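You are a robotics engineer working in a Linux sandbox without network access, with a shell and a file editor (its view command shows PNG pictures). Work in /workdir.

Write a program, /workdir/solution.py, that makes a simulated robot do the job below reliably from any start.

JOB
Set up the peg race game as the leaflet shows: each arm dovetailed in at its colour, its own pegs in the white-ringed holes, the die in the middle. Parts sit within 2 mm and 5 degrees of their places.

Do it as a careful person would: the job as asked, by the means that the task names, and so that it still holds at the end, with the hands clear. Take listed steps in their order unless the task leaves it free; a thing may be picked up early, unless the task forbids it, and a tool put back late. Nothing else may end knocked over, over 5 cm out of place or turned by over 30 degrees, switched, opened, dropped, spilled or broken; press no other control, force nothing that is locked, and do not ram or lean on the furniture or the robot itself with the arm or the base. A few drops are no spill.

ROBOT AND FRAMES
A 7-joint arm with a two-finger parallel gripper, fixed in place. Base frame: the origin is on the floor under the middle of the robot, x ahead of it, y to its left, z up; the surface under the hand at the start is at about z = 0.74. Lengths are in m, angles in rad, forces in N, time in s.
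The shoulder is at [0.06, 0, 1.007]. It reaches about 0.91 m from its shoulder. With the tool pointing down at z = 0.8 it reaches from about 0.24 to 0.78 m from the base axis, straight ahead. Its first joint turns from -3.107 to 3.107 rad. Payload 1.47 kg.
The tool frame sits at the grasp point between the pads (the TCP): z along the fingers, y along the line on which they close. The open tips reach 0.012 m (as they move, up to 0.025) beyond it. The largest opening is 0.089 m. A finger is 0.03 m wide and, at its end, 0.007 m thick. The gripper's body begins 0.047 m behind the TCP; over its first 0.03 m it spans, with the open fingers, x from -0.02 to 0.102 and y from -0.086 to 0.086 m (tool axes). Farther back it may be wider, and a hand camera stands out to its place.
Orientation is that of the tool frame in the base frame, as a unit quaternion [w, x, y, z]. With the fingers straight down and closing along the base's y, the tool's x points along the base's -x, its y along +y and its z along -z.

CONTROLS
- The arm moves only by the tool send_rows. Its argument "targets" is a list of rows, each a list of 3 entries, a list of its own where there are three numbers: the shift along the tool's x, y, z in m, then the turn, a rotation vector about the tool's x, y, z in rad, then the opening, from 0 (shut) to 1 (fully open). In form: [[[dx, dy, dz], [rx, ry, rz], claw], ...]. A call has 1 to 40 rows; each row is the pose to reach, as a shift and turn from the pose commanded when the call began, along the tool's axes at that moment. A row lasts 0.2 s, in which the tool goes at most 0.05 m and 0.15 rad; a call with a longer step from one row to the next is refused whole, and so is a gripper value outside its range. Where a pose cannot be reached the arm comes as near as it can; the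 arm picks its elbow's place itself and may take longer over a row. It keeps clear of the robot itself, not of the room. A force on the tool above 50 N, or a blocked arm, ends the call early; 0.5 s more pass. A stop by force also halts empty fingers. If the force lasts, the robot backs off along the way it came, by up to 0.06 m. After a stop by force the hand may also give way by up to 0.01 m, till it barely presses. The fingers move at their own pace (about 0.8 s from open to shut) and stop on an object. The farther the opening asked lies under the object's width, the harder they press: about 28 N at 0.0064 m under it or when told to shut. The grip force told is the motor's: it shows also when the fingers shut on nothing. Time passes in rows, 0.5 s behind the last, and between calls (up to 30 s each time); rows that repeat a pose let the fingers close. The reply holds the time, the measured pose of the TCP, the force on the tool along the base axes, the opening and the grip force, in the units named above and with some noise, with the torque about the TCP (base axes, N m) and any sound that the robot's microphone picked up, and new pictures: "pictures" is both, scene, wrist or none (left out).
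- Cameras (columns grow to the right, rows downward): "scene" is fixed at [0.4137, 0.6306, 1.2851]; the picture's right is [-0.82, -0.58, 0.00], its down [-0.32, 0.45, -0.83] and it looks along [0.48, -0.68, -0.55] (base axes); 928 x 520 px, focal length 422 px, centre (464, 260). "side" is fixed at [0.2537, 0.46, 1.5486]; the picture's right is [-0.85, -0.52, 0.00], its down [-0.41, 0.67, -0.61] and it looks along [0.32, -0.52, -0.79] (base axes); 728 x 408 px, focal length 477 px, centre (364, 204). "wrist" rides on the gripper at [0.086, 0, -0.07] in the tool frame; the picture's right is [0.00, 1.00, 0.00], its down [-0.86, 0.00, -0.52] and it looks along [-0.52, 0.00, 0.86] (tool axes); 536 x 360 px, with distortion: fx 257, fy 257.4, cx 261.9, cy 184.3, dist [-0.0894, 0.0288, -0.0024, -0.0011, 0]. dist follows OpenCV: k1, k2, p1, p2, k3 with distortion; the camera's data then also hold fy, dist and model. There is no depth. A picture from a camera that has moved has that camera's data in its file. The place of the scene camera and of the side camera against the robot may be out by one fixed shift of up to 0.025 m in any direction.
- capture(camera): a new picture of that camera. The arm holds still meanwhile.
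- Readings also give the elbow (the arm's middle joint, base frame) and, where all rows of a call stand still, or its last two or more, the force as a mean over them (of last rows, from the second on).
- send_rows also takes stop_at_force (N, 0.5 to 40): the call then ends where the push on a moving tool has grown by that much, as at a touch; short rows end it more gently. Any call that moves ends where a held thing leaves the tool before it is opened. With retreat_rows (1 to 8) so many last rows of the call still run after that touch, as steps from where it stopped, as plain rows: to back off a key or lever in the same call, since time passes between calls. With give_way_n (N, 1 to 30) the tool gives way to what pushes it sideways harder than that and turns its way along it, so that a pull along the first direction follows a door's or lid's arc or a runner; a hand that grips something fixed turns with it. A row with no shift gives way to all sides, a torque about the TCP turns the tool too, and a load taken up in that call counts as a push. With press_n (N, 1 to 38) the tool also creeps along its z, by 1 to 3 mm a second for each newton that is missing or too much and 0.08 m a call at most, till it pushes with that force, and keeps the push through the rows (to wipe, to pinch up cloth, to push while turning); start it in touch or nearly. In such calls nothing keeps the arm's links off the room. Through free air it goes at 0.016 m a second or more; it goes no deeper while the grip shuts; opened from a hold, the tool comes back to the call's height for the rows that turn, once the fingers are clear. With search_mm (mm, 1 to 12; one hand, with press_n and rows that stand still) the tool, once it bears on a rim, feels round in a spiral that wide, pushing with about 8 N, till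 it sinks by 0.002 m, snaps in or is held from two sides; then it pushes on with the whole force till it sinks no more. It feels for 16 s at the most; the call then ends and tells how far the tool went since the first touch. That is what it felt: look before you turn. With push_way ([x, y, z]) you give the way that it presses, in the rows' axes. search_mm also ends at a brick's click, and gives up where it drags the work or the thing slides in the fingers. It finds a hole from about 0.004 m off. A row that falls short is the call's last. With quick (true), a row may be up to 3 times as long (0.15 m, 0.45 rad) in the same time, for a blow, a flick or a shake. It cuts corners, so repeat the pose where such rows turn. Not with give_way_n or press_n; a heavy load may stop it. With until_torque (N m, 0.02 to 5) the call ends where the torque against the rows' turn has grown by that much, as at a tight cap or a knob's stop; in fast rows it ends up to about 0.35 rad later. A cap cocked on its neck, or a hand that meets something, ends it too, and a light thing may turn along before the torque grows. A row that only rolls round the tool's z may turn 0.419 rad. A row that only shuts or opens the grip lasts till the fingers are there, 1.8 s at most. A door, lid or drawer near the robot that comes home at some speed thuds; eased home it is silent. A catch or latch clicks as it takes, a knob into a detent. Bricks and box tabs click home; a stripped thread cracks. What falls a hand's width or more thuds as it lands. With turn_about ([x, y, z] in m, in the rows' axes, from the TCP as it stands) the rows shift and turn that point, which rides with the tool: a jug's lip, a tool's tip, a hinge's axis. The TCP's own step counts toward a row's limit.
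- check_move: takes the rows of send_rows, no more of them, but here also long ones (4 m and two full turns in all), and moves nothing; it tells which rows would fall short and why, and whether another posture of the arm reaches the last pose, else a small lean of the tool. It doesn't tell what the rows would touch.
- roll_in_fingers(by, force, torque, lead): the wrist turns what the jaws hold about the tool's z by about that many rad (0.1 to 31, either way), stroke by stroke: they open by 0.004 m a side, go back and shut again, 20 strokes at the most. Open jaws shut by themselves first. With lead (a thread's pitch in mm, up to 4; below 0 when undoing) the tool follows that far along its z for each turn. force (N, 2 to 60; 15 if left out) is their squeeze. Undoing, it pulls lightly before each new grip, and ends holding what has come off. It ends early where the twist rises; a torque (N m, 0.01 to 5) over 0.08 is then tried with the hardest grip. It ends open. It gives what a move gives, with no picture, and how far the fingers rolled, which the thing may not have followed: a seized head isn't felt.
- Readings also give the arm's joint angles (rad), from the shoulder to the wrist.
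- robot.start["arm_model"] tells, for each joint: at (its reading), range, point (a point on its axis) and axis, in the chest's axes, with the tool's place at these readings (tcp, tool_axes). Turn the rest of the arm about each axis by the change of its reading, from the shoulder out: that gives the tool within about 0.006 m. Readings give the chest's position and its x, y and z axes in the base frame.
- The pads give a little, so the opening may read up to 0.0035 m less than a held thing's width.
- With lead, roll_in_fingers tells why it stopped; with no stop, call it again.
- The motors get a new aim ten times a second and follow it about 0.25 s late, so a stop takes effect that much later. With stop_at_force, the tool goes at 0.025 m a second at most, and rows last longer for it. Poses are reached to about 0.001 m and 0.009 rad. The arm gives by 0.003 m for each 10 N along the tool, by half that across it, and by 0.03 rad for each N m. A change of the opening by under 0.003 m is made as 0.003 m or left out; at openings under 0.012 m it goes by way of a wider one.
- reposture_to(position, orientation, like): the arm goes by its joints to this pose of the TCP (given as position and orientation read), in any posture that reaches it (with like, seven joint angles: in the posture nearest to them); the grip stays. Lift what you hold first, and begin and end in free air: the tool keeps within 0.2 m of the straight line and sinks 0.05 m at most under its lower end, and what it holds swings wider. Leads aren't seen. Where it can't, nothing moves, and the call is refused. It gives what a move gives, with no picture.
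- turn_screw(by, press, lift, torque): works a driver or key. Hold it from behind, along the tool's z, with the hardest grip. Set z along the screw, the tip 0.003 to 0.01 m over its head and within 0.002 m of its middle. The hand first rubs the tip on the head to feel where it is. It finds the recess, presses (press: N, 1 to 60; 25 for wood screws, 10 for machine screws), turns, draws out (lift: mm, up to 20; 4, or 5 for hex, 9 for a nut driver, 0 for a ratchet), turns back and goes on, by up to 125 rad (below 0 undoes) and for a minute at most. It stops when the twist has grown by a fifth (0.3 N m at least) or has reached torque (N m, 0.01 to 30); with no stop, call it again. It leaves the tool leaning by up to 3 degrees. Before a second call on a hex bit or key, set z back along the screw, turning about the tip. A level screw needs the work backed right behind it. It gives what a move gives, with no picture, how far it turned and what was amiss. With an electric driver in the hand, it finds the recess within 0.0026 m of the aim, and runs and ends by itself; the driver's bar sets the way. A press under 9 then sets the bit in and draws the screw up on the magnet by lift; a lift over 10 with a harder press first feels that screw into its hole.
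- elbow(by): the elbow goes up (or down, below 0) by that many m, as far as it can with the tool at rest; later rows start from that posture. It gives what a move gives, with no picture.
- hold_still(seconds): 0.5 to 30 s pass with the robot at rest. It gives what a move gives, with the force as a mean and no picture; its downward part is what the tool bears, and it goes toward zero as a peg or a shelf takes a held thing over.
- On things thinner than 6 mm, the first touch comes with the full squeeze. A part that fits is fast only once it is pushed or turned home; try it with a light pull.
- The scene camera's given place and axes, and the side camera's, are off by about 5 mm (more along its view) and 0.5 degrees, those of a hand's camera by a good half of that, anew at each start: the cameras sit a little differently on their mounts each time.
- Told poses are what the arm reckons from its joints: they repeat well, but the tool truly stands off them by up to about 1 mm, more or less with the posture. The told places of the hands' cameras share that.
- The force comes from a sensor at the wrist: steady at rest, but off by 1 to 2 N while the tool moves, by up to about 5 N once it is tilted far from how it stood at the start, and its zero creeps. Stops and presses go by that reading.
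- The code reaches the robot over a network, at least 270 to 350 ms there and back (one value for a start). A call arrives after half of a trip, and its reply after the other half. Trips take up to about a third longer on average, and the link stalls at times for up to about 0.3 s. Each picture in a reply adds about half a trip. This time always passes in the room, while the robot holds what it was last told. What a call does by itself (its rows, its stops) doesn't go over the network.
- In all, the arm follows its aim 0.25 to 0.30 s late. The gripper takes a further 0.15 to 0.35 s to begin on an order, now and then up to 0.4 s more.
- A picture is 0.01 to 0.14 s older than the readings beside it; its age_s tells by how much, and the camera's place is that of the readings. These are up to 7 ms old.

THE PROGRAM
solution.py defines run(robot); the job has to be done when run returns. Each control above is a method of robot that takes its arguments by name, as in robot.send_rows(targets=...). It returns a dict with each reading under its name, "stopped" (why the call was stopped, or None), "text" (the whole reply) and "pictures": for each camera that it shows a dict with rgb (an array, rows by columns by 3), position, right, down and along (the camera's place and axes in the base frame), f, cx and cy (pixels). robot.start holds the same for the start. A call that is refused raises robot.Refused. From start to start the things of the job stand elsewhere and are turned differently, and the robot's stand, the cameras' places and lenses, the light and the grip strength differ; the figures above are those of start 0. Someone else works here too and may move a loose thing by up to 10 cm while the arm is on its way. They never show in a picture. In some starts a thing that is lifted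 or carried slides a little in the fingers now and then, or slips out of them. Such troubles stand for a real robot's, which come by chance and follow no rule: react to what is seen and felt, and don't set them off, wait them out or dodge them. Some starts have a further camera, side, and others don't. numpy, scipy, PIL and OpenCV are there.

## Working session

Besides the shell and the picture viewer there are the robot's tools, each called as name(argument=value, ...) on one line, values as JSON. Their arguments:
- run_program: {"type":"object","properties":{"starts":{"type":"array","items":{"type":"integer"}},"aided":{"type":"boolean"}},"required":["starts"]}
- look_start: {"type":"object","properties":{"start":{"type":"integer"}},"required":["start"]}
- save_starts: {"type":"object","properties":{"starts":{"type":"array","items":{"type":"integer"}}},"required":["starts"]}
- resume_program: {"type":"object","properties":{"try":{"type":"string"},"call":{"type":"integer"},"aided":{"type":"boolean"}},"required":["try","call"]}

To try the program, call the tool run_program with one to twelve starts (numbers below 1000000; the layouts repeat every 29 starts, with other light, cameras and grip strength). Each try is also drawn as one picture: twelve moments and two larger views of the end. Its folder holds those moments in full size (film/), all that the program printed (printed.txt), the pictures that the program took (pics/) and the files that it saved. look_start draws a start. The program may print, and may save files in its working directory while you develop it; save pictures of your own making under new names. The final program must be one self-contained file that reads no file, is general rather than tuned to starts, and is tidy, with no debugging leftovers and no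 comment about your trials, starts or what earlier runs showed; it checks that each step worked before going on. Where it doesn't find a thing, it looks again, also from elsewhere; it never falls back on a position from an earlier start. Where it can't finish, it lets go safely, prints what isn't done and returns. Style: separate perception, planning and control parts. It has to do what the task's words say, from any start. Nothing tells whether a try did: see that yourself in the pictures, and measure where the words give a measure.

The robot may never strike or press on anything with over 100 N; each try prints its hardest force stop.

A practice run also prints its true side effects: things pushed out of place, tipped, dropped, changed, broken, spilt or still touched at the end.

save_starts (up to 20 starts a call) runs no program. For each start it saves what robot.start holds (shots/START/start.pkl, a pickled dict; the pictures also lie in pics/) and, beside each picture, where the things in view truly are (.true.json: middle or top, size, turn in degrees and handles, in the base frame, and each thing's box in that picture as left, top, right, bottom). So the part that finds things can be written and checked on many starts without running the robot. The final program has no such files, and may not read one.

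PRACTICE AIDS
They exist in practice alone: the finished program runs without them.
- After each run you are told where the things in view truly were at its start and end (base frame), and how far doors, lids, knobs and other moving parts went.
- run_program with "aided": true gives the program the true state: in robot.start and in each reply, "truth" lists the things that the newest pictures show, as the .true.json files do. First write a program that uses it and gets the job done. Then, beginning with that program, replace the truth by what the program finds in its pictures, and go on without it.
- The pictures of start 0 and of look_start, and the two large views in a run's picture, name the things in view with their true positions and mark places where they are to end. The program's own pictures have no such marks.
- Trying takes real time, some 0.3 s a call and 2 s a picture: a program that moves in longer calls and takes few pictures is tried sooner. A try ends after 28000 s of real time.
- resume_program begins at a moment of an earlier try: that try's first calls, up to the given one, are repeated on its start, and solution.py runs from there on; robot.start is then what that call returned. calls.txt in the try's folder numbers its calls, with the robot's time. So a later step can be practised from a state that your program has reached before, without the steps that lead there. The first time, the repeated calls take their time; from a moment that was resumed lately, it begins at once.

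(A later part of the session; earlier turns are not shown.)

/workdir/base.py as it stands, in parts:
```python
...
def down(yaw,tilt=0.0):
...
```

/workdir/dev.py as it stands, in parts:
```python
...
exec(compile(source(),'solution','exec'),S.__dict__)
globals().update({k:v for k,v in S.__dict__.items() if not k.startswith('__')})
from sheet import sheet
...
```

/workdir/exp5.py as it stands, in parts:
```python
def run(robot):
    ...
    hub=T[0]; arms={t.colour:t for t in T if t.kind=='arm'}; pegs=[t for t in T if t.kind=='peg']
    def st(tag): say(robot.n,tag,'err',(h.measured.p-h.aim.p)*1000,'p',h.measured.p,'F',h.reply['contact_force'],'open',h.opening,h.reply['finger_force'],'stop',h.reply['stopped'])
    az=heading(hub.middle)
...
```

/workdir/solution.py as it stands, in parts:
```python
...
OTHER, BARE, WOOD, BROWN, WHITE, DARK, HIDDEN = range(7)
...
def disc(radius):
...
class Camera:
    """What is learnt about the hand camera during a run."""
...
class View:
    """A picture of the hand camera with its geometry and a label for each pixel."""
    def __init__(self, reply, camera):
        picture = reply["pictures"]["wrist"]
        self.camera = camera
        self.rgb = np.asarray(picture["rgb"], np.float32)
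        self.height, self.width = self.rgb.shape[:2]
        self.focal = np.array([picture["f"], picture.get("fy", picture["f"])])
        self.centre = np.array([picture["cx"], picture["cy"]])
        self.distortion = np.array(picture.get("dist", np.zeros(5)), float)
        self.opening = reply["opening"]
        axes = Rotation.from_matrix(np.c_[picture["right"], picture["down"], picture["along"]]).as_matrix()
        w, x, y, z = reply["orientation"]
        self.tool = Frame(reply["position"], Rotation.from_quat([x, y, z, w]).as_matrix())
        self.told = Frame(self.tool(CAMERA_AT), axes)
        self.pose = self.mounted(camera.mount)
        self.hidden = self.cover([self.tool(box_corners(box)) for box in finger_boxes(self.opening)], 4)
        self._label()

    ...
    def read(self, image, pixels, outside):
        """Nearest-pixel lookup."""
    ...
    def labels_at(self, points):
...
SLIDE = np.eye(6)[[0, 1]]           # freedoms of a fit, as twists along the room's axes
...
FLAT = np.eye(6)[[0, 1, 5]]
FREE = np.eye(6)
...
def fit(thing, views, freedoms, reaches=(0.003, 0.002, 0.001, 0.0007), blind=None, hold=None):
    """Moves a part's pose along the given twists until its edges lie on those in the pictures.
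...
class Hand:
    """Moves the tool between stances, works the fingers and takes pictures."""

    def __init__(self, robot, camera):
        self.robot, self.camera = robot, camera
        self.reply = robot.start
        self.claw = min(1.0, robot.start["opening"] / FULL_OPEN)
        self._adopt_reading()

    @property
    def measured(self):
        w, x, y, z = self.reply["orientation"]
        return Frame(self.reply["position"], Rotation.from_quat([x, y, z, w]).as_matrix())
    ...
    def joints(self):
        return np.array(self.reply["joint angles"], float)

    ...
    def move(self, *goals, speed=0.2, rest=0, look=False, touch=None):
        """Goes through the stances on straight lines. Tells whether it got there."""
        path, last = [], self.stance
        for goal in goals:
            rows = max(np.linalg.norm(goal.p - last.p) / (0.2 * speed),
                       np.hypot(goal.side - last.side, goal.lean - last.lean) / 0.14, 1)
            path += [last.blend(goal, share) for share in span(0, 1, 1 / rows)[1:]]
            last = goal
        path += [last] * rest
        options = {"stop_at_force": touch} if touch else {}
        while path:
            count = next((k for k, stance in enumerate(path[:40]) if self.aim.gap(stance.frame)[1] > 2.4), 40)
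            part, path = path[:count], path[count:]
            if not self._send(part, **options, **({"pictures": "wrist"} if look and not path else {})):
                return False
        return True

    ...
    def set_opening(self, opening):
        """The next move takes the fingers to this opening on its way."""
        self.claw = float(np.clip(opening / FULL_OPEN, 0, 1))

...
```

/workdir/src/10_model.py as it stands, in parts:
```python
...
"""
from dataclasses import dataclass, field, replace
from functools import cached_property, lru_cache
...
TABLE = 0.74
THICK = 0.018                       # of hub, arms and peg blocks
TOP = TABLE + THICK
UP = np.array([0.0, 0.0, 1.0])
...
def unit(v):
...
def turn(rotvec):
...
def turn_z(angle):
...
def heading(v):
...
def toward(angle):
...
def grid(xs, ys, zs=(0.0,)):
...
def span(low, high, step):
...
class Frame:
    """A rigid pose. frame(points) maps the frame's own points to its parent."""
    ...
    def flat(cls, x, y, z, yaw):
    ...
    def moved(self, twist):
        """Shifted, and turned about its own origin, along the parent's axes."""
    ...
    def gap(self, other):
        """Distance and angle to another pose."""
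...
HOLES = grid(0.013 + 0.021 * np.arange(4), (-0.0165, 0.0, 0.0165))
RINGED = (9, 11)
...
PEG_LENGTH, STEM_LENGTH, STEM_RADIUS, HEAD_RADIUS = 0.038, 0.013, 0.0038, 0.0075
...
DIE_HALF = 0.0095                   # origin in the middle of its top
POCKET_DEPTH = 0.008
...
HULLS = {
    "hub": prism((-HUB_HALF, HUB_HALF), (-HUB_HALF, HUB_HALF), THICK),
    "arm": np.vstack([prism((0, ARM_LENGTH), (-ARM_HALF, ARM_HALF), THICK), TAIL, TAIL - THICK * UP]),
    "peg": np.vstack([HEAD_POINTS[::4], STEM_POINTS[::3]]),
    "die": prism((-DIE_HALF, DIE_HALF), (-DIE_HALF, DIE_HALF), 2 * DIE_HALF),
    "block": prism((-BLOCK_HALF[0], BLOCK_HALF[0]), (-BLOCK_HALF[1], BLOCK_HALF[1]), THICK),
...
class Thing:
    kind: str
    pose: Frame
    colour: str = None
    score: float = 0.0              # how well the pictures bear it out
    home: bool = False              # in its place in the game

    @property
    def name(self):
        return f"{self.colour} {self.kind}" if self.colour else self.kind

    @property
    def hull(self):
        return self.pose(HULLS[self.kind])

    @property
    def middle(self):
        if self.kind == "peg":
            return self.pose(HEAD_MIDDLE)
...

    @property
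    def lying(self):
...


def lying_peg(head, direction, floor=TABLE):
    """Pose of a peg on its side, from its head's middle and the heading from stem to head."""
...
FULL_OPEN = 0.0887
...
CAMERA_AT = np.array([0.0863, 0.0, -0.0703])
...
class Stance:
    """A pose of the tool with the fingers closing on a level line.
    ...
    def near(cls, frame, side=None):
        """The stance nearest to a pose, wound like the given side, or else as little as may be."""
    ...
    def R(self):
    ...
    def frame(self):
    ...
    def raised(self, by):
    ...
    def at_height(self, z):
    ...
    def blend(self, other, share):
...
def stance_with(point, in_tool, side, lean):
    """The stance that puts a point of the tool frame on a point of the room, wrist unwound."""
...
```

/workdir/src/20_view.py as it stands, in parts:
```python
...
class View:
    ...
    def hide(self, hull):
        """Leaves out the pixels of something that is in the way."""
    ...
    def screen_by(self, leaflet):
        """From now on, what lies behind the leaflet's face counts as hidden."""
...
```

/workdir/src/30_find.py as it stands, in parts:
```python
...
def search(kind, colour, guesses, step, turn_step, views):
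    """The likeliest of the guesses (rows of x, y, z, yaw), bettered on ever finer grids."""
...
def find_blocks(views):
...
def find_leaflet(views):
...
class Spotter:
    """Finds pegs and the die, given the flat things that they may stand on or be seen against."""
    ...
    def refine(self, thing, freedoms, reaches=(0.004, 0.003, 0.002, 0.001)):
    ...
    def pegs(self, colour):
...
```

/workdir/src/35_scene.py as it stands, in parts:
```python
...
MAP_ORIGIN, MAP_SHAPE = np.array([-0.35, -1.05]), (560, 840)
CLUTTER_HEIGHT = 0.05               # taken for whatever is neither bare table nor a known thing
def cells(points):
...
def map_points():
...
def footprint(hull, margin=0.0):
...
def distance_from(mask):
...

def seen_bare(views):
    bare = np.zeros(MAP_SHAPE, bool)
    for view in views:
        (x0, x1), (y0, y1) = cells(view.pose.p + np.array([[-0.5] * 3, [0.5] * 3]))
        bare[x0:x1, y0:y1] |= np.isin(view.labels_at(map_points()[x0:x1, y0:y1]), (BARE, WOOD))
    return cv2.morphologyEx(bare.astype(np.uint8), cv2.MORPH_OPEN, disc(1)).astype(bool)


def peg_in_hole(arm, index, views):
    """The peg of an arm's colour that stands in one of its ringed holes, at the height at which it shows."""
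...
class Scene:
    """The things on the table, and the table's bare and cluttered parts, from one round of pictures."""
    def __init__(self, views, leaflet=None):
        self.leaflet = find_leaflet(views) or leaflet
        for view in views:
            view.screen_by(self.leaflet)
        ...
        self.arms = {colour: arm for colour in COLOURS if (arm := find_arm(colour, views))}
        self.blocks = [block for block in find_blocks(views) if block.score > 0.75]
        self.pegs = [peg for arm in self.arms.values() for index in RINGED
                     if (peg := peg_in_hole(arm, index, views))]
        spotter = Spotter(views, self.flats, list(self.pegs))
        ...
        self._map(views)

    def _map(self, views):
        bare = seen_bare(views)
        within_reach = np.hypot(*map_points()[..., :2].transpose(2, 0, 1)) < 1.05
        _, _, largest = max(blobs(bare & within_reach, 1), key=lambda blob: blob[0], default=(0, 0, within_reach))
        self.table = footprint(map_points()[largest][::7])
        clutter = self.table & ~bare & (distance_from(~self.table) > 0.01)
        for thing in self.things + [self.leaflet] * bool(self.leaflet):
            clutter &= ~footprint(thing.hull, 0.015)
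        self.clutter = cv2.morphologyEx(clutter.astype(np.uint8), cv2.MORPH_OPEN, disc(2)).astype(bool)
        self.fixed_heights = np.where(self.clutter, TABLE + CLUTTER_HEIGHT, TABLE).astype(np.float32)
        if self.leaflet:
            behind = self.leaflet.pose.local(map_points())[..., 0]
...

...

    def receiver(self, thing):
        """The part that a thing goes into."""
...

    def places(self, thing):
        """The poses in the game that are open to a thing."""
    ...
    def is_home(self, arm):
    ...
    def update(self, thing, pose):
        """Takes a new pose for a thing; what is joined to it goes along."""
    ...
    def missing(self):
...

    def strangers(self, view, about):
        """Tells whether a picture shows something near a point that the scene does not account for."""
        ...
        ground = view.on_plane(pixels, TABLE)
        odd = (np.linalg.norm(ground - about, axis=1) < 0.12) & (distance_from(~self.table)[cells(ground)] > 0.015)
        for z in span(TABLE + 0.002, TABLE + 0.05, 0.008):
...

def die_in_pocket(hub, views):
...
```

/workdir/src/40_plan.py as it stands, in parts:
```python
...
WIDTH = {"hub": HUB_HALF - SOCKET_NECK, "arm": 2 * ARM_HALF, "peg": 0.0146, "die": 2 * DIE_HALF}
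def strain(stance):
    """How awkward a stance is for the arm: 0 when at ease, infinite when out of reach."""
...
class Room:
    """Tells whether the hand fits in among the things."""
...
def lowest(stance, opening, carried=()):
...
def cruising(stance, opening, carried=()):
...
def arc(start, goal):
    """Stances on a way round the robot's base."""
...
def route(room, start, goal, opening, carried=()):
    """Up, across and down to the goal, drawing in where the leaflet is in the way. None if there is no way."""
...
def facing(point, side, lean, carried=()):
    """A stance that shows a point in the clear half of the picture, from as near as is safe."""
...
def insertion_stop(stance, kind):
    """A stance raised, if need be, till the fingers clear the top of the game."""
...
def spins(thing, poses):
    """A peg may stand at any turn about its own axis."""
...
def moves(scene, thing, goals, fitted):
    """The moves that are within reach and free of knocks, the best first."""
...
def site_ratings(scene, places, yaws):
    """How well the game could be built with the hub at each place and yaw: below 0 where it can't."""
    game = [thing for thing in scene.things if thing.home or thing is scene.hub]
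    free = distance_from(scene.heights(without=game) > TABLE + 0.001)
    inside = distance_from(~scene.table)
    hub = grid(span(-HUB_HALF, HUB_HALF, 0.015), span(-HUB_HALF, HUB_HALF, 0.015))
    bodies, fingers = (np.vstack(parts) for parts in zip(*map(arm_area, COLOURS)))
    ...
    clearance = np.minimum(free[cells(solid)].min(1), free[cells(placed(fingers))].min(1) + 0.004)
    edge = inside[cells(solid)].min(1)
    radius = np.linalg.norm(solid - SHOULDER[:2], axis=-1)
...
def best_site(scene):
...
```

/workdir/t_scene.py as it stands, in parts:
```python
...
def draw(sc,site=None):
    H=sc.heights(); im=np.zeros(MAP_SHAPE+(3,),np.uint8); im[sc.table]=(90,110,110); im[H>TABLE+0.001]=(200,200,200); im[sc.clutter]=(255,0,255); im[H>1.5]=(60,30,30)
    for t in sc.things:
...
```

View /workdir/v/a.png

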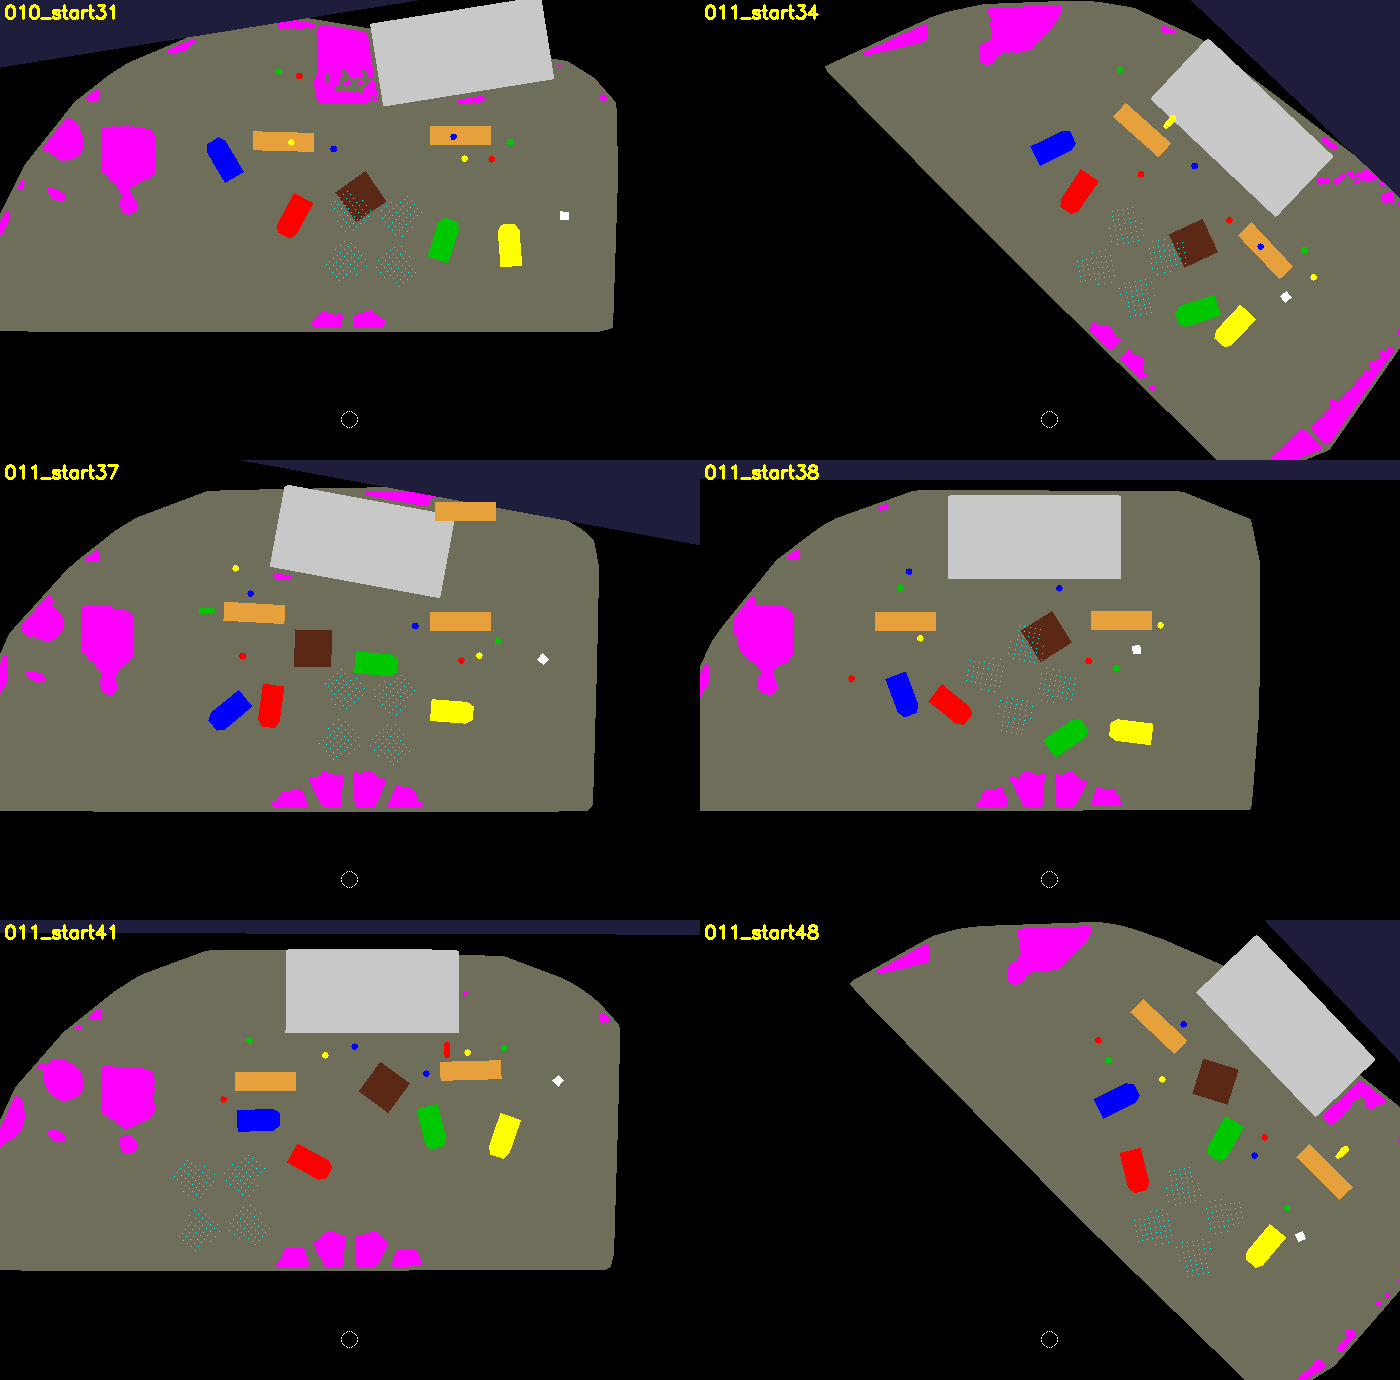

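```bash
cd /workdir && python3 - <<'E'
s=open('src/35_scene.py').read()
s=s.replace('''        self.leaflet = find_leaflet(views) or leaflet
''','''        for view in views:
            view.screen_by(None)
        self.leaflet = find_leaflet(views) or leaflet
''')
s=s.replace('''        self.blocks = [block for block in find_blocks(views) if block.score > 0.75]
''','''        self.blocks = [block for block in find_blocks(views) if block.score > 0.75
                       and not (self.leaflet and self.leaflet.pose.local(block.middle)[0] > 0.12)]
''')
s=s.replace('''def seen_bare(views):
    bare = np.zeros(MAP_SHAPE, bool)
    for view in views:
        (x0, x1), (y0, y1) = cells(view.pose.p + np.array([[-0.5] * 3, [0.5] * 3]))
        bare[x0:x1, y0:y1] |= np.isin(view.labels_at(map_points()[x0:x1, y0:y1]), (BARE, WOOD))
    return cv2.morphologyEx(bare.astype(np.uint8), cv2.MORPH_OPEN, disc(1)).astype(bool)
''','''def opened(mask, radius):
    return cv2.morphologyEx(mask.astype(np.uint8), cv2.MORPH_OPEN, disc(radius)).astype(bool)


def seen_bare(views):
    """Where some picture shows bare table, and where one shows what may be the table in shade."""
    bare, shaded = np.zeros((2, *MAP_SHAPE), bool)
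    for view in views:
        (x0, x1), (y0, y1) = cells(view.pose.p + np.array([[-0.5] * 3, [0.5] * 3]))
        labels = view.labels_at(map_points()[x0:x1, y0:y1])
        bare[x0:x1, y0:y1] |= np.isin(labels, (BARE, WOOD))
        shaded[x0:x1, y0:y1] |= labels == OTHER
    return opened(bare, 1), shaded
''')
s=s.replace('''        bare = seen_bare(views)
''','''        bare, shaded = seen_bare(views)
''')
s=s.replace('''        clutter = self.table & ~bare & (distance_from(~self.table) > 0.01)
        for thing in self.things + [self.leaflet] * bool(self.leaflet):
            clutter &= ~footprint(thing.hull, 0.015)
        self.clutter = cv2.morphologyEx(clutter.astype(np.uint8), cv2.MORPH_OPEN, disc(2)).astype(bool)
        self.fixed_heights = np.where(self.clutter, TABLE + CLUTTER_HEIGHT, TABLE).astype(np.float32)
''','''        self.inside = distance_from(~self.table)
        doubtful = ~bare & (self.inside > 0.01)
        for thing in self.things + [self.leaflet] * bool(self.leaflet):
            doubtful &= ~footprint(thing.hull, 0.015)
        self.doubtful = opened(doubtful, 2)
        self.fixed_heights = np.where(opened(doubtful & ~shaded, 2), TABLE + CLUTTER_HEIGHT, TABLE).astype(np.float32)
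''')
s=s.replace('(distance_from(~self.table)[cells(ground)] > 0.015)','(self.inside[cells(ground)] > 0.015)')
s=s.replace('''    def receiver(self, thing):''','''    def clearance(self, without=()):
        """Map of how far the nearest thing is."""
        return distance_from(self.doubtful | (self.heights(without) > TABLE + 0.001))

    def receiver(self, thing):''')
open('src/35_scene.py','w').write(s)
s=open('src/40_plan.py').read()
s=s.replace('''    free = distance_from(scene.heights(without=game) > TABLE + 0.001)
    inside = distance_from(~scene.table)
''','''    free = scene.clearance(without=game)
''').replace('edge = inside[cells','edge = scene.inside[cells')
s+='''

def free_spots(scene, thing):
    """Poses on bare table, in easy reach and clear of the game, at which to put a thing down."""
    free = np.minimum(scene.clearance(without=[thing]), scene.inside - 0.02)
    if scene.hub and thing is not scene.hub:
        free = np.minimum(free, np.linalg.norm((map_points() - scene.hub.middle)[..., :2], axis=-1) - 0.14)
    radius = np.linalg.norm(map_points()[..., :2], axis=-1)
    bearing = np.arctan2(map_points()[..., 1], map_points()[..., 0])
    rating = np.minimum(free, 0.11) - 0.3 * np.abs(radius - 0.46) - 0.03 * np.abs(bearing - heading(thing.middle))
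    rating[(free < 0.03) | (radius < 0.3) | (radius > 0.68)] = -np.inf
    spot = map_points()[np.unravel_index(rating.argmax(), MAP_SHAPE)]
    if thing.kind == "peg":
        return [lying_peg(spot, heading(spot) + angle) for angle in (1.2, -1.2, 0.6, -0.6, 1.9, -1.9, 0, np.pi)]
    local = thing.pose.local(thing.middle) * (1, 1, 0) + UP * HULLS[thing.kind][:, 2].min()
    return [Frame.flat(*spot, yaw) @ Frame(-local) for yaw in np.arange(8) * np.pi / 4]
'''
open('src/40_plan.py','w').write(s)
s=open('t_scene.py').read()
s=s.replace("im[sc.clutter]=(255,0,255)","im[sc.doubtful]=(130,0,130); im[np.isclose(sc.fixed_heights,TABLE+CLUTTER_HEIGHT)]=(255,0,255)")
open('t_scene.py','w').write(s)
E
cat > src/50_control.py <<'E'


# =============================================================================
# Control
# =============================================================================

class Hand:
    """Moves the tool between stances, works the fingers and takes pictures.

    Rows count from the commanded pose, which the robot does not tell, so aim keeps track of it.
    """

    def __init__(self, robot, camera):
        self.robot, self.camera = robot, camera
        self.reply = robot.start
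        self.claw = min(1.0, robot.start["opening"] / FULL_OPEN)
        self.aim = self.measured
        self.stance = Stance.near(self.aim, heading(self.aim.p) - self.joints[6])

    @property
    def measured(self):
        w, x, y, z = self.reply["orientation"]
        return Frame(self.reply["position"], Rotation.from_quat([x, y, z, w]).as_matrix())

    @property
    def joints(self):
        return np.array(self.reply["joint angles"], float)

    @property
    def opening(self):
        return self.reply["opening"]

    def _rows(self, path):
        return [[self.aim.local(stance.p).tolist(),
                 Rotation.from_matrix(self.aim.R.T @ stance.R).as_rotvec().tolist(), float(self.claw)]
                for stance in path]

    def _send(self, path, **options):
        self.reply = self.robot.send_rows(targets=self._rows(path), **options)
        measured = self.measured
        off, turned = path[-1].frame.gap(measured)
        arrived = not self.reply["stopped"] and off < 0.006 and turned < 0.04
        if arrived:
            drift = 0.25 * (measured.p - path[-1].p) * ("stop_at_force" not in options)
            self.stance, self.aim = path[-1], path[-1].shifted(drift).frame
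            return True
        way = [a.blend(b, share) for a, b in zip([self.stance] + path, path) for share in span(0, 1, 0.05)]
        self.stance = min(way, key=lambda stance: np.dot(stance.frame.gap(measured), (1, 0.1)))
        self.aim = self.stance.frame
        off, turned = self.aim.gap(measured)
        if off > 0.003 or turned > 0.03:
            self.stance, self.aim = Stance.near(measured, self.stance.side), measured
        return False

    def move(self, *goals, speed=0.2, touch=None, look=False):
        """Goes through the stances on straight lines. Tells whether it got there."""
        path, last = [], self.stance
        for goal in goals:
            rows = max(np.linalg.norm(goal.p - last.p) / (0.2 * speed),
                       np.hypot(goal.side - last.side, goal.lean - last.lean) / 0.135, 1)
            path += [last.blend(goal, share) for share in span(0, 1, 1 / rows)[1:]]
            last = goal
        path += [last] * (2 if look else 0)
        options = {"stop_at_force": touch} if touch else {}
        while path:
            count = next((k for k, stance in enumerate(path[:40]) if self.aim.gap(stance.frame)[1] > 2.4), 40)
            part, path = path[:max(count, 1)], path[max(count, 1):]
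            if not self._send(part, **options, **({"pictures": "wrist"} if look and not path else {})):
                return False
        return True

    def look(self, *goals):
        """Moves, comes to rest and takes a picture. None if it did not get there."""
        return View(self.reply, self.camera) if self.move(*goals, look=True) else None

    def settle(self, stance, point):
        """Comes down to a stance, and again with a corrected aim till a point of the tool is truly there.

        The joints move in small steps, so each arrival is off by a different fraction of a millimetre.
        """
        aim = stance
        for _ in range(5):
            if not self.move(aim.raised(0.004), aim, speed=0.04):
                return False
            miss = (self.measured(point) - stance.frame(point)) * (1, 1, 0)
            if np.linalg.norm(miss) < 0.0005:
                break
            aim = aim.shifted(-0.4 * miss)
        return True

    def reaches(self, path):
        """Asks the robot whether it could go along a path from where it is."""
        stride = -(-len(path) // 38)
        try:
            answer = self.robot.check_move(targets=self._rows(path[::-stride][::-1]))
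        except self.robot.Refused:
            return True
        return "fall short" not in answer["text"]

    def set_opening(self, opening):
        """The next move takes the fingers to this opening on its way."""
        self.claw = float(np.clip(opening / FULL_OPEN, 0, 1))

    def grip(self, opening):
        self.set_opening(opening)
        self._send([self.stance])
        return self.opening

    def unwind(self, stance):
        """Goes to a stance by the joints, with the elbow up and the wrist straight."""
        x, y, z, w = Rotation.from_matrix(stance.R).as_quat().tolist()
        like = [heading(stance.p), -0.6, 0.0, 2.5, 0.0, 0.8, -stance.winding]
        try:
            self.reply = self.robot.reposture_to(position=stance.p.tolist(), orientation=[w, x, y, z], like=like)
        except self.robot.Refused:
            return self.move(stance)
        self.stance, self.aim = stance, stance.frame
        if self.aim.gap(self.measured)[0] > 0.004:
            self.stance, self.aim = Stance.near(self.measured, stance.side), self.measured
        return not self.reply["stopped"]
E
cat > src/60_task.py <<'E'


# =============================================================================
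# The task
# =============================================================================

SURVEY_STEP = 0.42
DEPTH = {"arm": THICK, "peg": STEM_LENGTH, "die": POCKET_DEPTH}
LEAD = {"hub": (0, 0, -THICK), "arm": (-0.008, 0, -THICK), "peg": (0, 0, 0), "die": (0, 0, -2 * DIE_HALF)}
PROBES = (0.0, 0.0, 0.0022, -0.0022, 0.0044, -0.0044, 0.0066, -0.0066)


class Setback(Exception):
    """A step did not work, or the table is not as it was last seen."""


def overview(bearing, far=False):
    return Stance(toward(bearing) * (0.58 if far else 0.37) + UP, bearing, 0.72 if far else 0.22)


class Job:
    def __init__(self, robot):
        self.camera = Camera()
        self.hand = Hand(robot, self.camera)
        self.scene = None
        self.held = None            # the thing in the fingers, with its pose in the tool frame
        self.fresh = False          # nothing has been done since the last survey
        self.tries = Counter()

    # ----- Looking -----------------------------------------------------------

    def look(self, *path):
        view = self.hand.look(*path)
        self.check_hold()
        if view is None:
            raise Setback("the arm did not get to where it was to look")
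        if self.scene:
            view.screen_by(self.scene.leaflet)
        return view

    def rise(self):
        """Draws the hand up and in, and gives the arm its easy posture."""
        hand = self.hand
        bearing = float(np.clip(heading(hand.stance.p), -1.6, 1.6))
        if self.scene:
            above = hand.stance.at_height(max(hand.stance.p[2], 0.92))
            above = above.shifted(-toward(heading(above.p)) * max(0.0, np.hypot(*above.p[:2]) - 0.58))
            hand.move(cruising(hand.stance, hand.opening), above)
        hand.unwind(overview(bearing))

    def sweep(self, shift):
        """Pictures of the whole table: a near ring out to the table's ends, and back along a far one."""
        self.hand.set_opening(0.012)
        self.rise()
        start = heading(self.hand.stance.p) + shift
        views, bearings = [], []
        for sign in (-1, 1):
            bearing = start + (sign > 0) * SURVEY_STEP
            while abs(bearing) < 1.9:
                views.append(self.look(*arc(self.hand.stance, overview(bearing))))
                bearings.append(bearing)
                if self.camera.table_tint is None:
                    self.camera.table_tint = views[0].tint
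                if np.mean(views[-1].labels[:views[-1].height // 2] == BARE) < 0.4 and len(views) > 1:
                    break
                bearing += sign * SURVEY_STEP
        for bearing in sorted(bearings, reverse=True)[1:]:
            views.append(self.look(*arc(self.hand.stance, overview(bearing + SURVEY_STEP / 2, far=True))))
        return views

    def survey(self):
        """Finds everything anew, with a second round from other places if something is missing."""
        known = self.scene
        views = self.sweep(0.0)
        self.scene = Scene(views, known and known.leaflet)
        if not known:
            views += self.calibrate(views)
            self.scene = Scene(views)
        if self.scene.missing():
            self.scene = Scene(views + self.sweep(SURVEY_STEP / 2), self.scene.leaflet)
        self.fresh = True
        trace("scene", self.scene)

    def calibrate(self, views):
        """Looks at one part from three sides to learn how the camera sits on the hand."""
        parts = [thing for thing in self.scene.flats if thing.kind != "block" and thing.pose.tilt < 0.02]
        close = []
        if parts:
            middle = min(parts, key=lambda thing: abs(np.hypot(*thing.middle[:2]) - 0.5)).middle
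            for winding, lean in ((2.0, 0.35), (0.0, 0.45), (-2.0, 0.0)):
                way = self.way_to(facing(middle, heading(middle) + winding, lean))
                if way and self.hand.reaches(way):
                    close.append(self.look(*way))
            calibrate(self.camera, parts, views + close)
        trace("mount", self.camera.mount * 1000, len(close))
        return close

    def locate(self, thing, view):
        """Finds a thing near where it should be in a close picture."""
        found = refind(thing, view, self.scene)
        trace("locate", thing.name, found and (found.pose.p - thing.pose.p) * 1000, found and found.score)
        if found is None:
            raise Setback(f"the {thing.name} is not where it was")
        self.scene.update(thing, found.pose)
        if not self.fresh and self.scene.strangers(view, thing.middle):
            raise Setback(f"something new lies near the {thing.name}")

    # ----- Moving ------------------------------------------------------------

    @property
    def carried(self):
        return [self.held.hull] if self.held else []

    def way_to(self, stance, start=None):
        room = Room(self.scene, without=[self.held.origin] if self.held else [])
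        return route(room, start or self.hand.stance, stance, max(self.hand.opening, 0.03), self.carried)

    def travel(self, stance):
        way = self.way_to(stance)
        if way is None:
            raise Setback("there is no free way")
        return way

    def go(self, *path, **options):
        arrived = self.hand.move(*path, **options)
        self.check_hold()
        if not arrived:
            raise Setback(f"the arm was stopped: {self.hand.reply['stopped']}")

    def check_hold(self):
        if self.held and self.hand.opening < WIDTH[self.held.kind] - 0.006:
            name, self.held = self.held.name, None
            raise Setback(f"the {name} slipped out of the fingers")

    def viewpoint(self, thing, stance, carried=()):
        """From where to look at a thing before going to a stance at it."""
        return facing(thing.middle, stance.side, float(np.clip(stance.lean, -0.1, 0.6)), carried)

    def choose(self, thing, goals, fitted):
        """The best move that the arm can follow all the way; after a failure, the next best."""
        options = moves(self.scene, thing, spins(thing, goals) if fitted else goals, fitted)
        skip = 3 * self.tries[thing.name, fitted] % max(len(options), 1)
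        room = Room(self.scene, without=[thing])
        for move in (options[skip:] + options[:skip])[:14]:
            take, put = move.grasp.stance(thing.pose), move.grasp.stance(move.goal)
            opening, carried = move.grasp.opening, [move.grasp.tool.local(HULLS[thing.kind])]
            stops = [self.hand.stance, self.viewpoint(thing, take), take, put]
            legs = [route(room, a, b, opening, carried if a is take else ()) for a, b in zip(stops, stops[1:])]
            if all(legs) and self.hand.reaches(sum(legs, [])):
                trace("move", thing.name, fitted, "take", take.winding, take.lean, "put", put.winding, put.lean, move.grasp.opening, options.index(move), len(options))
                return move
        trace("no move", thing.name, fitted, len(options))
        return None

    # ----- Handling ----------------------------------------------------------

    def pick(self, move):
        hand, thing, grasp = self.hand, move.thing, move.grasp
        hand.set_opening(grasp.opening)
        self.locate(thing, self.look(*self.travel(self.viewpoint(thing, grasp.stance(thing.pose)))))
        stance = grasp.stance(thing.pose, hand.stance.side)
        way = self.travel(stance)
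        self.go(*way[:-1], stance.raised(min(0.035, way[-2].p[2] - stance.p[2])))
        self.go(stance, touch=5)
        self.fresh = False
        width = hand.grip(0.0)
        trace("grip", thing.name, width, (hand.measured.p - stance.p) * 1000)
        if width < 0.006:
            raise Setback(f"the fingers missed the {thing.name}")
        self.held = Held.of(thing, hand.measured)
        if abs(width - WIDTH[thing.kind]) > 0.004:
            self.held = None
            raise Setback(f"the {thing.name} sits askew in the fingers")
        self.go(stance.raised(0.02), speed=0.05)

    def stance_for(self, goal, side=None):
        """The stance that brings the held thing to a pose."""
        rough = Stance.near(goal @ self.held.pose.inverse, side)
        lead = LEAD[self.held.kind]
        return rough.shifted(goal(lead) - rough.frame(self.held.pose(lead)))

    def sight(self, about, stance):
        """Looks at the goal past the held thing, and at how the fingers have that thing."""
        view = self.look(*self.travel(clear_view(self.scene, about, stance, self.held)))
        self.held.refit(view)
        view.hide(view.tool(self.held.hull))
        return view

    def release(self):
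        thing = self.held.origin
        thing.pose, self.held = self.hand.measured @ self.held.pose, None
        self.hand.grip(WIDTH[thing.kind] + 0.007)
        self.go(self.hand.stance.raised(0.03), speed=0.08)

    def set_down(self, goal):
        """Puts the held thing on the bare table."""
        thing = self.held.origin
        view = self.sight(goal.p, self.stance_for(goal))
        if self.scene.strangers(view, goal.p) and self.tries["strangers"] < 3:
            self.tries["strangers"] += 1
            raise Setback(f"something lies where the {thing.name} was to go")
        stance = self.stance_for(goal, self.hand.stance.side)
        self.go(*self.travel(stance)[:-1], stance.raised(0.03))
        self.hand.move(stance.raised(-0.002), touch=3)
        self.check_hold()
        self.release()
        thing.pose = goal
        self.locate(thing, self.look(*self.travel(self.viewpoint(thing, stance))))

    def insert(self, goal):
        """Lowers the held thing into the game. On a rim it backs off, looks again and feels to either side."""
        hand, held = self.hand, self.held
        receiver, depth = self.scene.receiver(held), DEPTH[held.kind]
        place = receiver.pose.inverse @ goal

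        def height_left():
            return (hand.measured(held.pose(LEAD[held.kind])) - goal(LEAD[held.kind]))[2]

        for attempt, probe in enumerate(PROBES):
            if attempt < 2 or held.kind != "peg" or attempt == 4:
                self.locate(receiver, self.sight(receiver.middle, self.stance_for(goal, None)))
            goal = receiver.pose @ place
            seat = self.stance_for(goal, hand.stance.side)
            seat = seat.shifted(toward(seat.side) * probe * (1 if held.kind == "peg" else 0.4))
            entry = seat.raised(depth + 0.002)
            if np.linalg.norm(hand.stance.p - entry.p) > 0.02:
                self.go(*self.travel(entry)[:-1], entry.raised(0.008))
            hand.settle(entry, held.pose(LEAD[held.kind]))
            self.check_hold()
            trace("entry", (hand.measured(held.pose(LEAD[held.kind])) - goal(LEAD[held.kind])) * 1000)
            stop = insertion_stop(seat.raised(-0.004), held.kind).p[2]
            hand.move(hand.stance.at_height(max(stop, seat.p[2] + depth - 0.005)), speed=0.01, touch=3.5)
            self.check_hold()
            trace("lead-in", held.name, attempt, "depth", (depth - height_left()) * 1000, hand.reply["stopped"] is not None)
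            if height_left() < depth - 0.0018:
                hand.move(hand.stance.at_height(stop), speed=0.02, touch=9)
                trace("seat", height_left() * 1000, hand.reply["contact_force"], hand.reply["stopped"] is not None)
                if height_left() < depth - 0.004:
                    thing = held.origin
                    self.release()
                    thing.pose = goal
                    self.examine([thing], [self.look(*self.travel(self.viewpoint(receiver, seat)))])
                    return
            self.go(hand.stance.at_height(entry.p[2] + 0.004), speed=0.03)
        raise Setback(f"the {held.name} did not go in")

    def examine(self, things, views):
        """Checks in close pictures that parts sit in their places."""
        for thing in things:
            found = seated(thing, views, self.scene)
            trace("examine", thing.name, found and found.home, found and (found.pose.p - thing.pose.p) * 1000, found and found.score)
            if found is None:
                raise Setback(f"the {thing.name} is not in its place")
            thing.pose, thing.home = found.pose, found.home

    def let_go(self):
        """Lays down whatever is still in the fingers, on a free spot if it can, and opens them."""
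        hand = self.hand
        if self.held:
            try:
                self.go(cruising(hand.stance, hand.opening, self.carried))
                stances = [self.stance_for(spot) for spot in free_spots(self.scene, self.held.origin)]
                if self.held.kind == "peg":
                    lean = float(np.clip(hand.stance.lean, 0.0, 0.6))
                    stances = [replace(stance, lean=lean, side=heading(stance.p) + 1.0) for stance in stances]
                self.go(*self.travel(min(stances, key=strain))[:-1])
            except Setback:
                pass
        if self.held:
            floor = lowest(hand.stance, hand.opening, self.carried) - TABLE
            hand.move(hand.stance.raised(-floor), touch=3)
        if self.held or hand.claw == 0:
            hand.grip(hand.opening + 0.01)
        self.held = None

    # ----- The leaflet's steps -----------------------------------------------

    def carry(self, thing, goals, fitted):
        """Takes a thing to one of the goals. Tells whether there was a way to."""
        if self.tries[thing.name, fitted] >= 8:
            return False
        if max(abs(self.hand.joints[[2, 4]])) > 1.0:
            self.rise()
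        move = self.choose(thing, goals, fitted)
        if move is None:
            return False
        self.tries[thing.name, fitted] += 1
        self.pick(move)
        (self.insert if fitted else self.set_down)(move.goal)
        if thing.home:
            self.tries[thing.name, fitted] = 0
        return True

    def make_room(self):
        """Step 1: the hub has to lie where all four arms can go round it."""
        hub = self.scene.hub
        if not self.scene.loose("arm") or site_ratings(self.scene, hub.pose.p[None], np.array([hub.pose.yaw]))[0] > 0:
            return False
        site = best_site(self.scene)
        return bool(site) and self.carry(hub, [site @ Frame(R=turn_z(k * np.pi / 2)) for k in range(4)], False)

    def fit_one(self, kind):
        """Steps 2 to 4: one more arm, peg or the die. What can't go in from where it lies is laid better first."""
        loose = [thing for thing in self.scene.loose(kind) if self.scene.places(thing)]
        loose.sort(key=lambda thing: (not thing.lying, np.hypot(*thing.middle[:2])))
        for thing in loose:
            if self.carry(thing, self.scene.places(thing), True):
                return True
            if thing.lying and self.carry(thing, free_spots(self.scene, thing), False):
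                return True
        return any(self.carry(thing, free_spots(self.scene, thing), False) for thing in loose)

    def confirm(self):
        """Looks the game over from close by. Tells whether what was taken for done still is."""
        done = [thing for thing in self.scene.things if thing.home]
        middle = self.scene.hub.middle
        self.hand.set_opening(0.012)
        self.rise()
        views = []
        for winding in (1.2, 0.0, -1.2):
            stance = stance_with(middle, CAMERA_AT + 0.24 * np.array([-0.27, 0, 0.96]), heading(middle) + winding, 0.3)
            way = self.way_to(stance)
            if way and self.hand.reaches(way):
                views.append(self.look(*way))
        if views:
            self.locate(self.scene.hub, views[0])
            self.examine(done, views)
        return all(thing.home for thing in done)

    def work(self):
        stale, setbacks = True, 0
        while setbacks < 14:
            try:
                if stale:
                    self.survey()
                    stale = False
                if self.scene.hub is None:
                    raise Setback("the hub is not to be seen")
                if not (self.make_room() or self.fit_one("arm") or self.fit_one("peg") or self.fit_one("die")):
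                    if self.confirm():
                        if not self.scene.undone() or self.tries["rounds"] >= 2:
                            return
                        self.tries["rounds"] += 1
                        stale = True
            except Setback as setback:
                print(f"Looking again: {setback}.")
                trace("SETBACK", setback)
                self.let_go()
                stale, setbacks = True, setbacks + 1


def run(robot):
    job = Job(robot)
    try:
        job.work()
    except robot.Refused as refusal:
        print(f"The robot refused a move: {refusal}")
    job.let_go()
    job.rise()
    undone = job.scene.undone() if job.scene else ["the table could not be surveyed"]
    print("Not done: " + "; ".join(undone) if undone else "The game is set up.")
E
cat > src/37_close.py <<'E'


# =============================================================================
# Perception: close looks
# =============================================================================

def refind(thing, view, scene):
    """A thing as a close picture shows it, if it is within a centimetre or so of where it was."""
    if thing.kind in ("hub", "arm"):
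        if thing.pose.tilt > 0.02 or thing.pose.p[2] > TOP + 0.002:
            result = fit(thing, [view], FREE, (0.0035, 0.003, 0.002, 0.001))
        else:
            steps = span(-0.012, 0.012, 0.004)
            guesses = np.insert(grid(steps, steps, span(-0.16, 0.16, 0.08)), 2, 0, 1) + (*thing.pose.p, thing.pose.yaw)
            coarse = search(thing.kind, thing.colour, guesses, 0.004, 0.08, [view])
            if coarse.score < 0.65:
                return None
            result = max((fit(guess, [view], FLAT) for guess in (thing, coarse)), key=lambda result: result.count)
        good = result.count >= 45 and result.share > 0.7
        return replace(thing, pose=result.pose, score=result.share) if good else None
    others = [other for other in scene.pegs if other.home and other is not thing]
    spotter = Spotter([view], scene.flats, others)
    if thing.kind == "die":
        guesses = [replace(thing, pose=thing.pose.moved(np.r_[x, y, 0, 0, 0, yaw]))
                   for x, y, yaw in grid((0, -0.003, 0.003), (0, -0.003, 0.003), (0, -0.2, 0.2))]
        found = spotter.refine(max(guesses, key=spotter.score), FLAT, (0.003, 0.002, 0.001, 0.0007))
    elif thing.lying:
        found = min((peg for peg in spotter.pegs(thing.colour) if peg.lying), default=None,
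                    key=lambda peg: np.linalg.norm(peg.middle - thing.middle))
        if found and found.pose.R[:, 2] @ thing.pose.R[:, 2] < 0.7:
            thing.pose = found.pose
            return None
    else:
        guesses = [replace(thing, pose=thing.pose.moved(np.r_[shift, 0, 0, 0]))
                   for shift in grid((0, -0.004, 0.004), (0, -0.004, 0.004))]
        found = spotter.refine(max(guesses, key=spotter.score), SLIDE, (0.003, 0.002, 0.001, 0.0007))
    return found if found and found.score > 0.6 and np.linalg.norm(found.middle - thing.middle) < 0.015 else None


def seated(thing, views, scene):
    """A part at its place in the game, marked as home if it is all the way in. None if it is not there."""
    if thing.kind == "arm":
        result = fit(thing, views, FREE, (0.0035, 0.003, 0.002, 0.001))
        if result.count < 45 or result.share < 0.6:
            return None
        found = replace(thing, pose=result.pose, score=result.share)
        if np.abs(found.hull[:8:2, 2] - TOP).max() < 0.0025:
            found.pose = fit(found, views, FLAT, (0.002, 0.001)).pose
            found.pose = fit(replace(found, pose=Frame.flat(*found.pose.p[:2], TOP, found.pose.yaw)), views, FLAT).pose
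        found.home = scene.is_home(found)
        return found
    if thing.kind == "die":
        return die_in_pocket(scene.hub, views)
    arm = scene.receiver(thing)
    index = min(RINGED, key=lambda k: np.linalg.norm(arm.pose(HOLES[k]) - thing.pose.p))
    return peg_in_hole(arm, index, views)


@dataclass(eq=False)
class Held(Thing):
    """A thing in the fingers. Its pose is in the tool frame."""
    origin: Thing = None

    @classmethod
    def of(cls, thing, tool):
        """Shutting fingers centre a thing between them and lay its sides along the pads."""
        pose = tool.inverse @ thing.pose
        pivot = pose(np.array([0, 0, 0.027]) if thing.kind == "peg" else thing.pose.local(tool.p) * (1, 0, 1)
                     if thing.kind == "arm" else np.zeros(3))
        if thing.kind == "peg":
            axis = pose.R[:, 2]
            twist = np.cross(axis, unit(axis * (1, 0, 1)))
        else:
            normal = pose.R[:, np.abs(pose.R[1]).argmax()]
            twist = np.cross(normal * np.sign(normal[1]), (0, 1, 0))
        centred = pivot * (1, thing.kind == "hub", 1)
        return cls(thing.kind, Frame(centred, turn(twist)) @ Frame(-pivot) @ pose, thing.colour, origin=thing)

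    def refit(self, view):
        """Follows a slide between the pads."""
        tool = view.tool
        thing = Thing(self.kind, tool @ self.pose, self.colour)
        if self.kind in ("hub", "arm"):
            result = fit(thing, [view], FREE, (0.0035, 0.003, 0.002, 0.001, 0.0007))
            good = result.count >= 40 and result.share > 0.7
        else:
            sight = unit(thing.middle - view.pose.p)
            result = fit(thing, [view], np.r_[np.cross(tool.R[:, 1], sight), 0, 0, 0][None], (0.003, 0.002, 0.001))
            good = False
        trace("held", self.name, (result.pose(thing.pose.local(thing.middle)) - thing.middle) @ tool.R * 1000, np.degrees(result.pose.gap(thing.pose)[1]), result.count, result.share)
        if good:
            self.pose = tool.inverse @ result.pose
E
cat >> src/40_plan.py <<'E'


def clear_view(scene, about, stance, held):
    """A viewpoint on a goal from which the held thing shows against bare table, if there is one."""
    base = facing(about, stance.side, stance.lean, [held.hull])
    heights = cv2.dilate(scene.heights(without=[held.origin]), disc(4))
    for aside in (0.0, 0.025, -0.025, 0.05, -0.05) if held.kind in ("peg", "die") else ():
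        shifted = base.shifted(aside * base.R[:, 1])
        eye, thing = shifted.frame(CAMERA_AT), shifted.frame(held.middle)
        behind = eye + (thing - eye) * (eye[2] - TOP) / (eye[2] - thing[2])
        if heights[cells(behind)] < TABLE + 0.001 and strain(shifted) < np.inf:
            return shifted
    return base
E
sed -i 's/^from dataclasses import dataclass, field, replace/from collections import Counter\nfrom dataclasses import dataclass, replace/' src/10_model.py
cat > debug.py <<'E'


import pickle
LOG=open('log.txt','w'); REC=None
np.set_printoptions(suppress=True,linewidth=200,precision=2)
def trace(*a):
    def f(x):
        if isinstance(x,Scene): return '; '.join('%s%s%s %.3f,%.3f'%(t.name,'*'*t.home,'_'*t.lying,*t.middle[:2]) for t in x.things)+' MISSING %s'%x.missing()
        return round(float(x),4) if isinstance(x,(float,np.floating)) else x
    print(REC.n,*map(f,a),file=LOG,flush=True)
class Rec:
    def __init__(s,robot): s._r=robot; s.start=robot.start; s.Refused=robot.Refused; s.n=0; s.f=open('log.pkl','wb'); pickle.dump((0,'start',{},robot.start),s.f)
    def __getattr__(s,k):
        def call(**kw):
            try: r=getattr(s._r,k)(**kw)
            except s.Refused as e:
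                trace('REFUSED',k,e); raise
            s.n+=1; pickle.dump((s.n,k,kw,r),s.f); s.f.flush()
            if r.get('stopped') and 'stop_at_force' not in kw: trace('STOP',r['stopped'])
            for key in r:
                if 'sound' in key or 'heard' in key: trace('SOUND',key,r[key])
            return r
        return call
_run=run
def run(robot):
    global REC
    REC=Rec(robot); _run(REC)
E
cat > build.sh <<'E'
#!/bin/sh
cd /workdir && cat src/*.py debug.py > solution.py && python3 -m py_compile solution.py
E
chmod +x build.sh; ./build.sh
python3 - <<'E'
s=open('/workdir/dev.py').read()
s=s.replace("globals().update","S.trace=lambda *a:None\nglobals().update")
open('/workdir/dev.py','w').write(s)
E
cat > t_plan.py <<'E'
from dev import *
from logs import *
import time,sys
for d in sys.argv[1:]:
    vs,T=survey(d,S)
    sc=Scene(vs); calibrate(vs[0].camera,[sc.hub]+list(sc.arms.values()),vs); sc=Scene(vs)
    site=best_site(sc); print(d,site.p)
    def plan(t,goals,fitted):
        t0=time.time(); o=moves(sc,t,spins(t,goals) if fitted else goals,fitted)
        if not o: print('  ',t.name,'NONE',t.lying); return None
        m=o[0]; a,b=m.grasp.stance(t.pose),m.grasp.stance(m.goal)
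        print('  ',t.name,'_'*t.lying,'r %.2f n=%d take w %.1f l %.2f put w %.1f l %.2f r %.2f open %.3f %.1fs'%(np.hypot(*t.middle[:2]),len(o),a.winding,a.lean,b.winding,b.lean,np.hypot(*b.p[:2]),m.grasp.opening,time.time()-t0))
        t.pose=m.goal; t.home=fitted; return m
    plan(sc.hub,[site@Frame(R=turn_z(k*np.pi/2)) for k in range(4)],False)
    for k in('arm','peg','die'):
        for t in sorted(sc.loose(k),key=lambda t:(not t.lying,np.hypot(*t.middle[:2]))):
            if not plan(t,sc.places(t),True):
                plan(t,free_spots(sc,t),False); plan(t,sc.places(t),True)
E
python3 t_plan.py 010_start31 011_start34
```

```text
010_start31 [ 0.452  -0.0603  0.758 ]
   hub  r 0.56 n=64 take w 0.7 l 0.00 put w -0.6 l 0.00 r 0.47 open 0.046 0.0s
   green arm  r 0.50 n=36 take w 0.2 l 0.00 put w 1.0 l 0.00 r 0.41 open 0.065 0.0s
   red arm  r 0.53 n=37 take w -0.8 l 0.00 put w 0.7 l 0.00 r 0.51 open 0.065 0.0s
   yellow arm  r 0.59 n=36 take w 0.8 l 0.00 put w -0.9 l 0.00 r 0.40 open 0.065 0.0s
   blue arm  r 0.72 n=32 take w 0.1 l 0.00 put w 2.5 l 0.00 r 0.51 open 0.065 0.0s
   blue peg  r 0.68 n=80 take w -0.6 l 0.55 put w 0.9 l 0.55 r 0.56 open 0.028 0.2s
   yellow peg  r 0.71 n=80 take w 0.6 l 0.55 put w 1.6 l 0.55 r 0.39 open 0.028 0.2s
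   yellow peg  r 0.71 n=78 take w 0.0 l 0.55 put w -2.4 l 0.55 r 0.37 open 0.028 0.1s
   red peg  r 0.74 n=80 take w -0.6 l 0.55 put w 0.9 l 0.55 r 0.53 open 0.028 0.2s
   blue peg  r 0.75 n=80 take w -0.9 l 0.55 put w 1.0 l 0.55 r 0.54 open 0.028 0.1s
   green peg  r 0.80 n=80 take w 0.0 l 0.55 put w -1.6 l 0.55 r 0.40 open 0.028 0.2s
   red peg  r 0.87 n=8 take w -0.6 l 0.95 put w 2.0 l 0.95 r 0.56 open 0.022 0.0s
   green peg  r 0.89 n=20 take w -0.3 l 0.75 put w -1.9 l 0.75 r 0.37 open 0.028 0.0s
   die  r 0.74 n=40 take w -0.8 l 0.30 put w 0.8 l 0.30 r 0.45 open 0.032 0.0s
011_start34 [ 0.3937 -0.2054  0.758 ]
   hub  r 0.57 n=52 take w -0.5 l 0.00 put w 0.5 l 0.00 r 0.47 open 0.046 0.0s
   green arm  r 0.46 n=38 take w -0.3 l 0.00 put w 2.1 l 0.00 r 0.40 open 0.065 0.0s
   yellow arm  r 0.52 n=38 take w 0.4 l 0.00 put w 0.6 l 0.00 r 0.51 open 0.065 0.0s
   red arm  r 0.58 n=36 take w -0.5 l 0.00 put w -0.8 l 0.00 r 0.49 open 0.065 0.0s
   blue arm  r 0.68 n=37 take w -1.1 l 0.00 put w 0.8 l 0.00 r 0.39 open 0.065 0.0s
   yellow peg NONE True
   yellow peg NONE True
   yellow peg NONE True
   red peg  r 0.65 n=80 take w 0.9 l 0.55 put w -0.9 l 0.55 r 0.53 open 0.028 0.2s
   red peg  r 0.67 n=80 take w 0.6 l 0.55 put w 0.9 l 0.55 r 0.51 open 0.028 0.1s
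   blue peg  r 0.68 n=80 take w -0.6 l 0.55 put w 1.5 l 0.55 r 0.37 open 0.028 0.2s
   blue peg  r 0.73 n=80 take w 0.9 l 0.55 put w 2.3 l 0.55 r 0.35 open 0.028 0.1s
   yellow peg  r 0.75 n=80 take w -0.3 l 0.55 put w 0.9 l 0.55 r 0.55 open 0.028 0.2s
   green peg  r 0.77 n=80 take w -0.3 l 0.55 put w 1.4 l 0.55 r 0.40 open 0.028 0.2s
   green peg  r 0.89 n=48 take w 0.0 l 0.75 put w 1.8 l 0.75 r 0.37 open 0.028 0.1s
   die  r 0.67 n=48 take w 0.2 l 0.00 put w 0.7 l 0.00 r 0.44 open 0.032 0.0s
```

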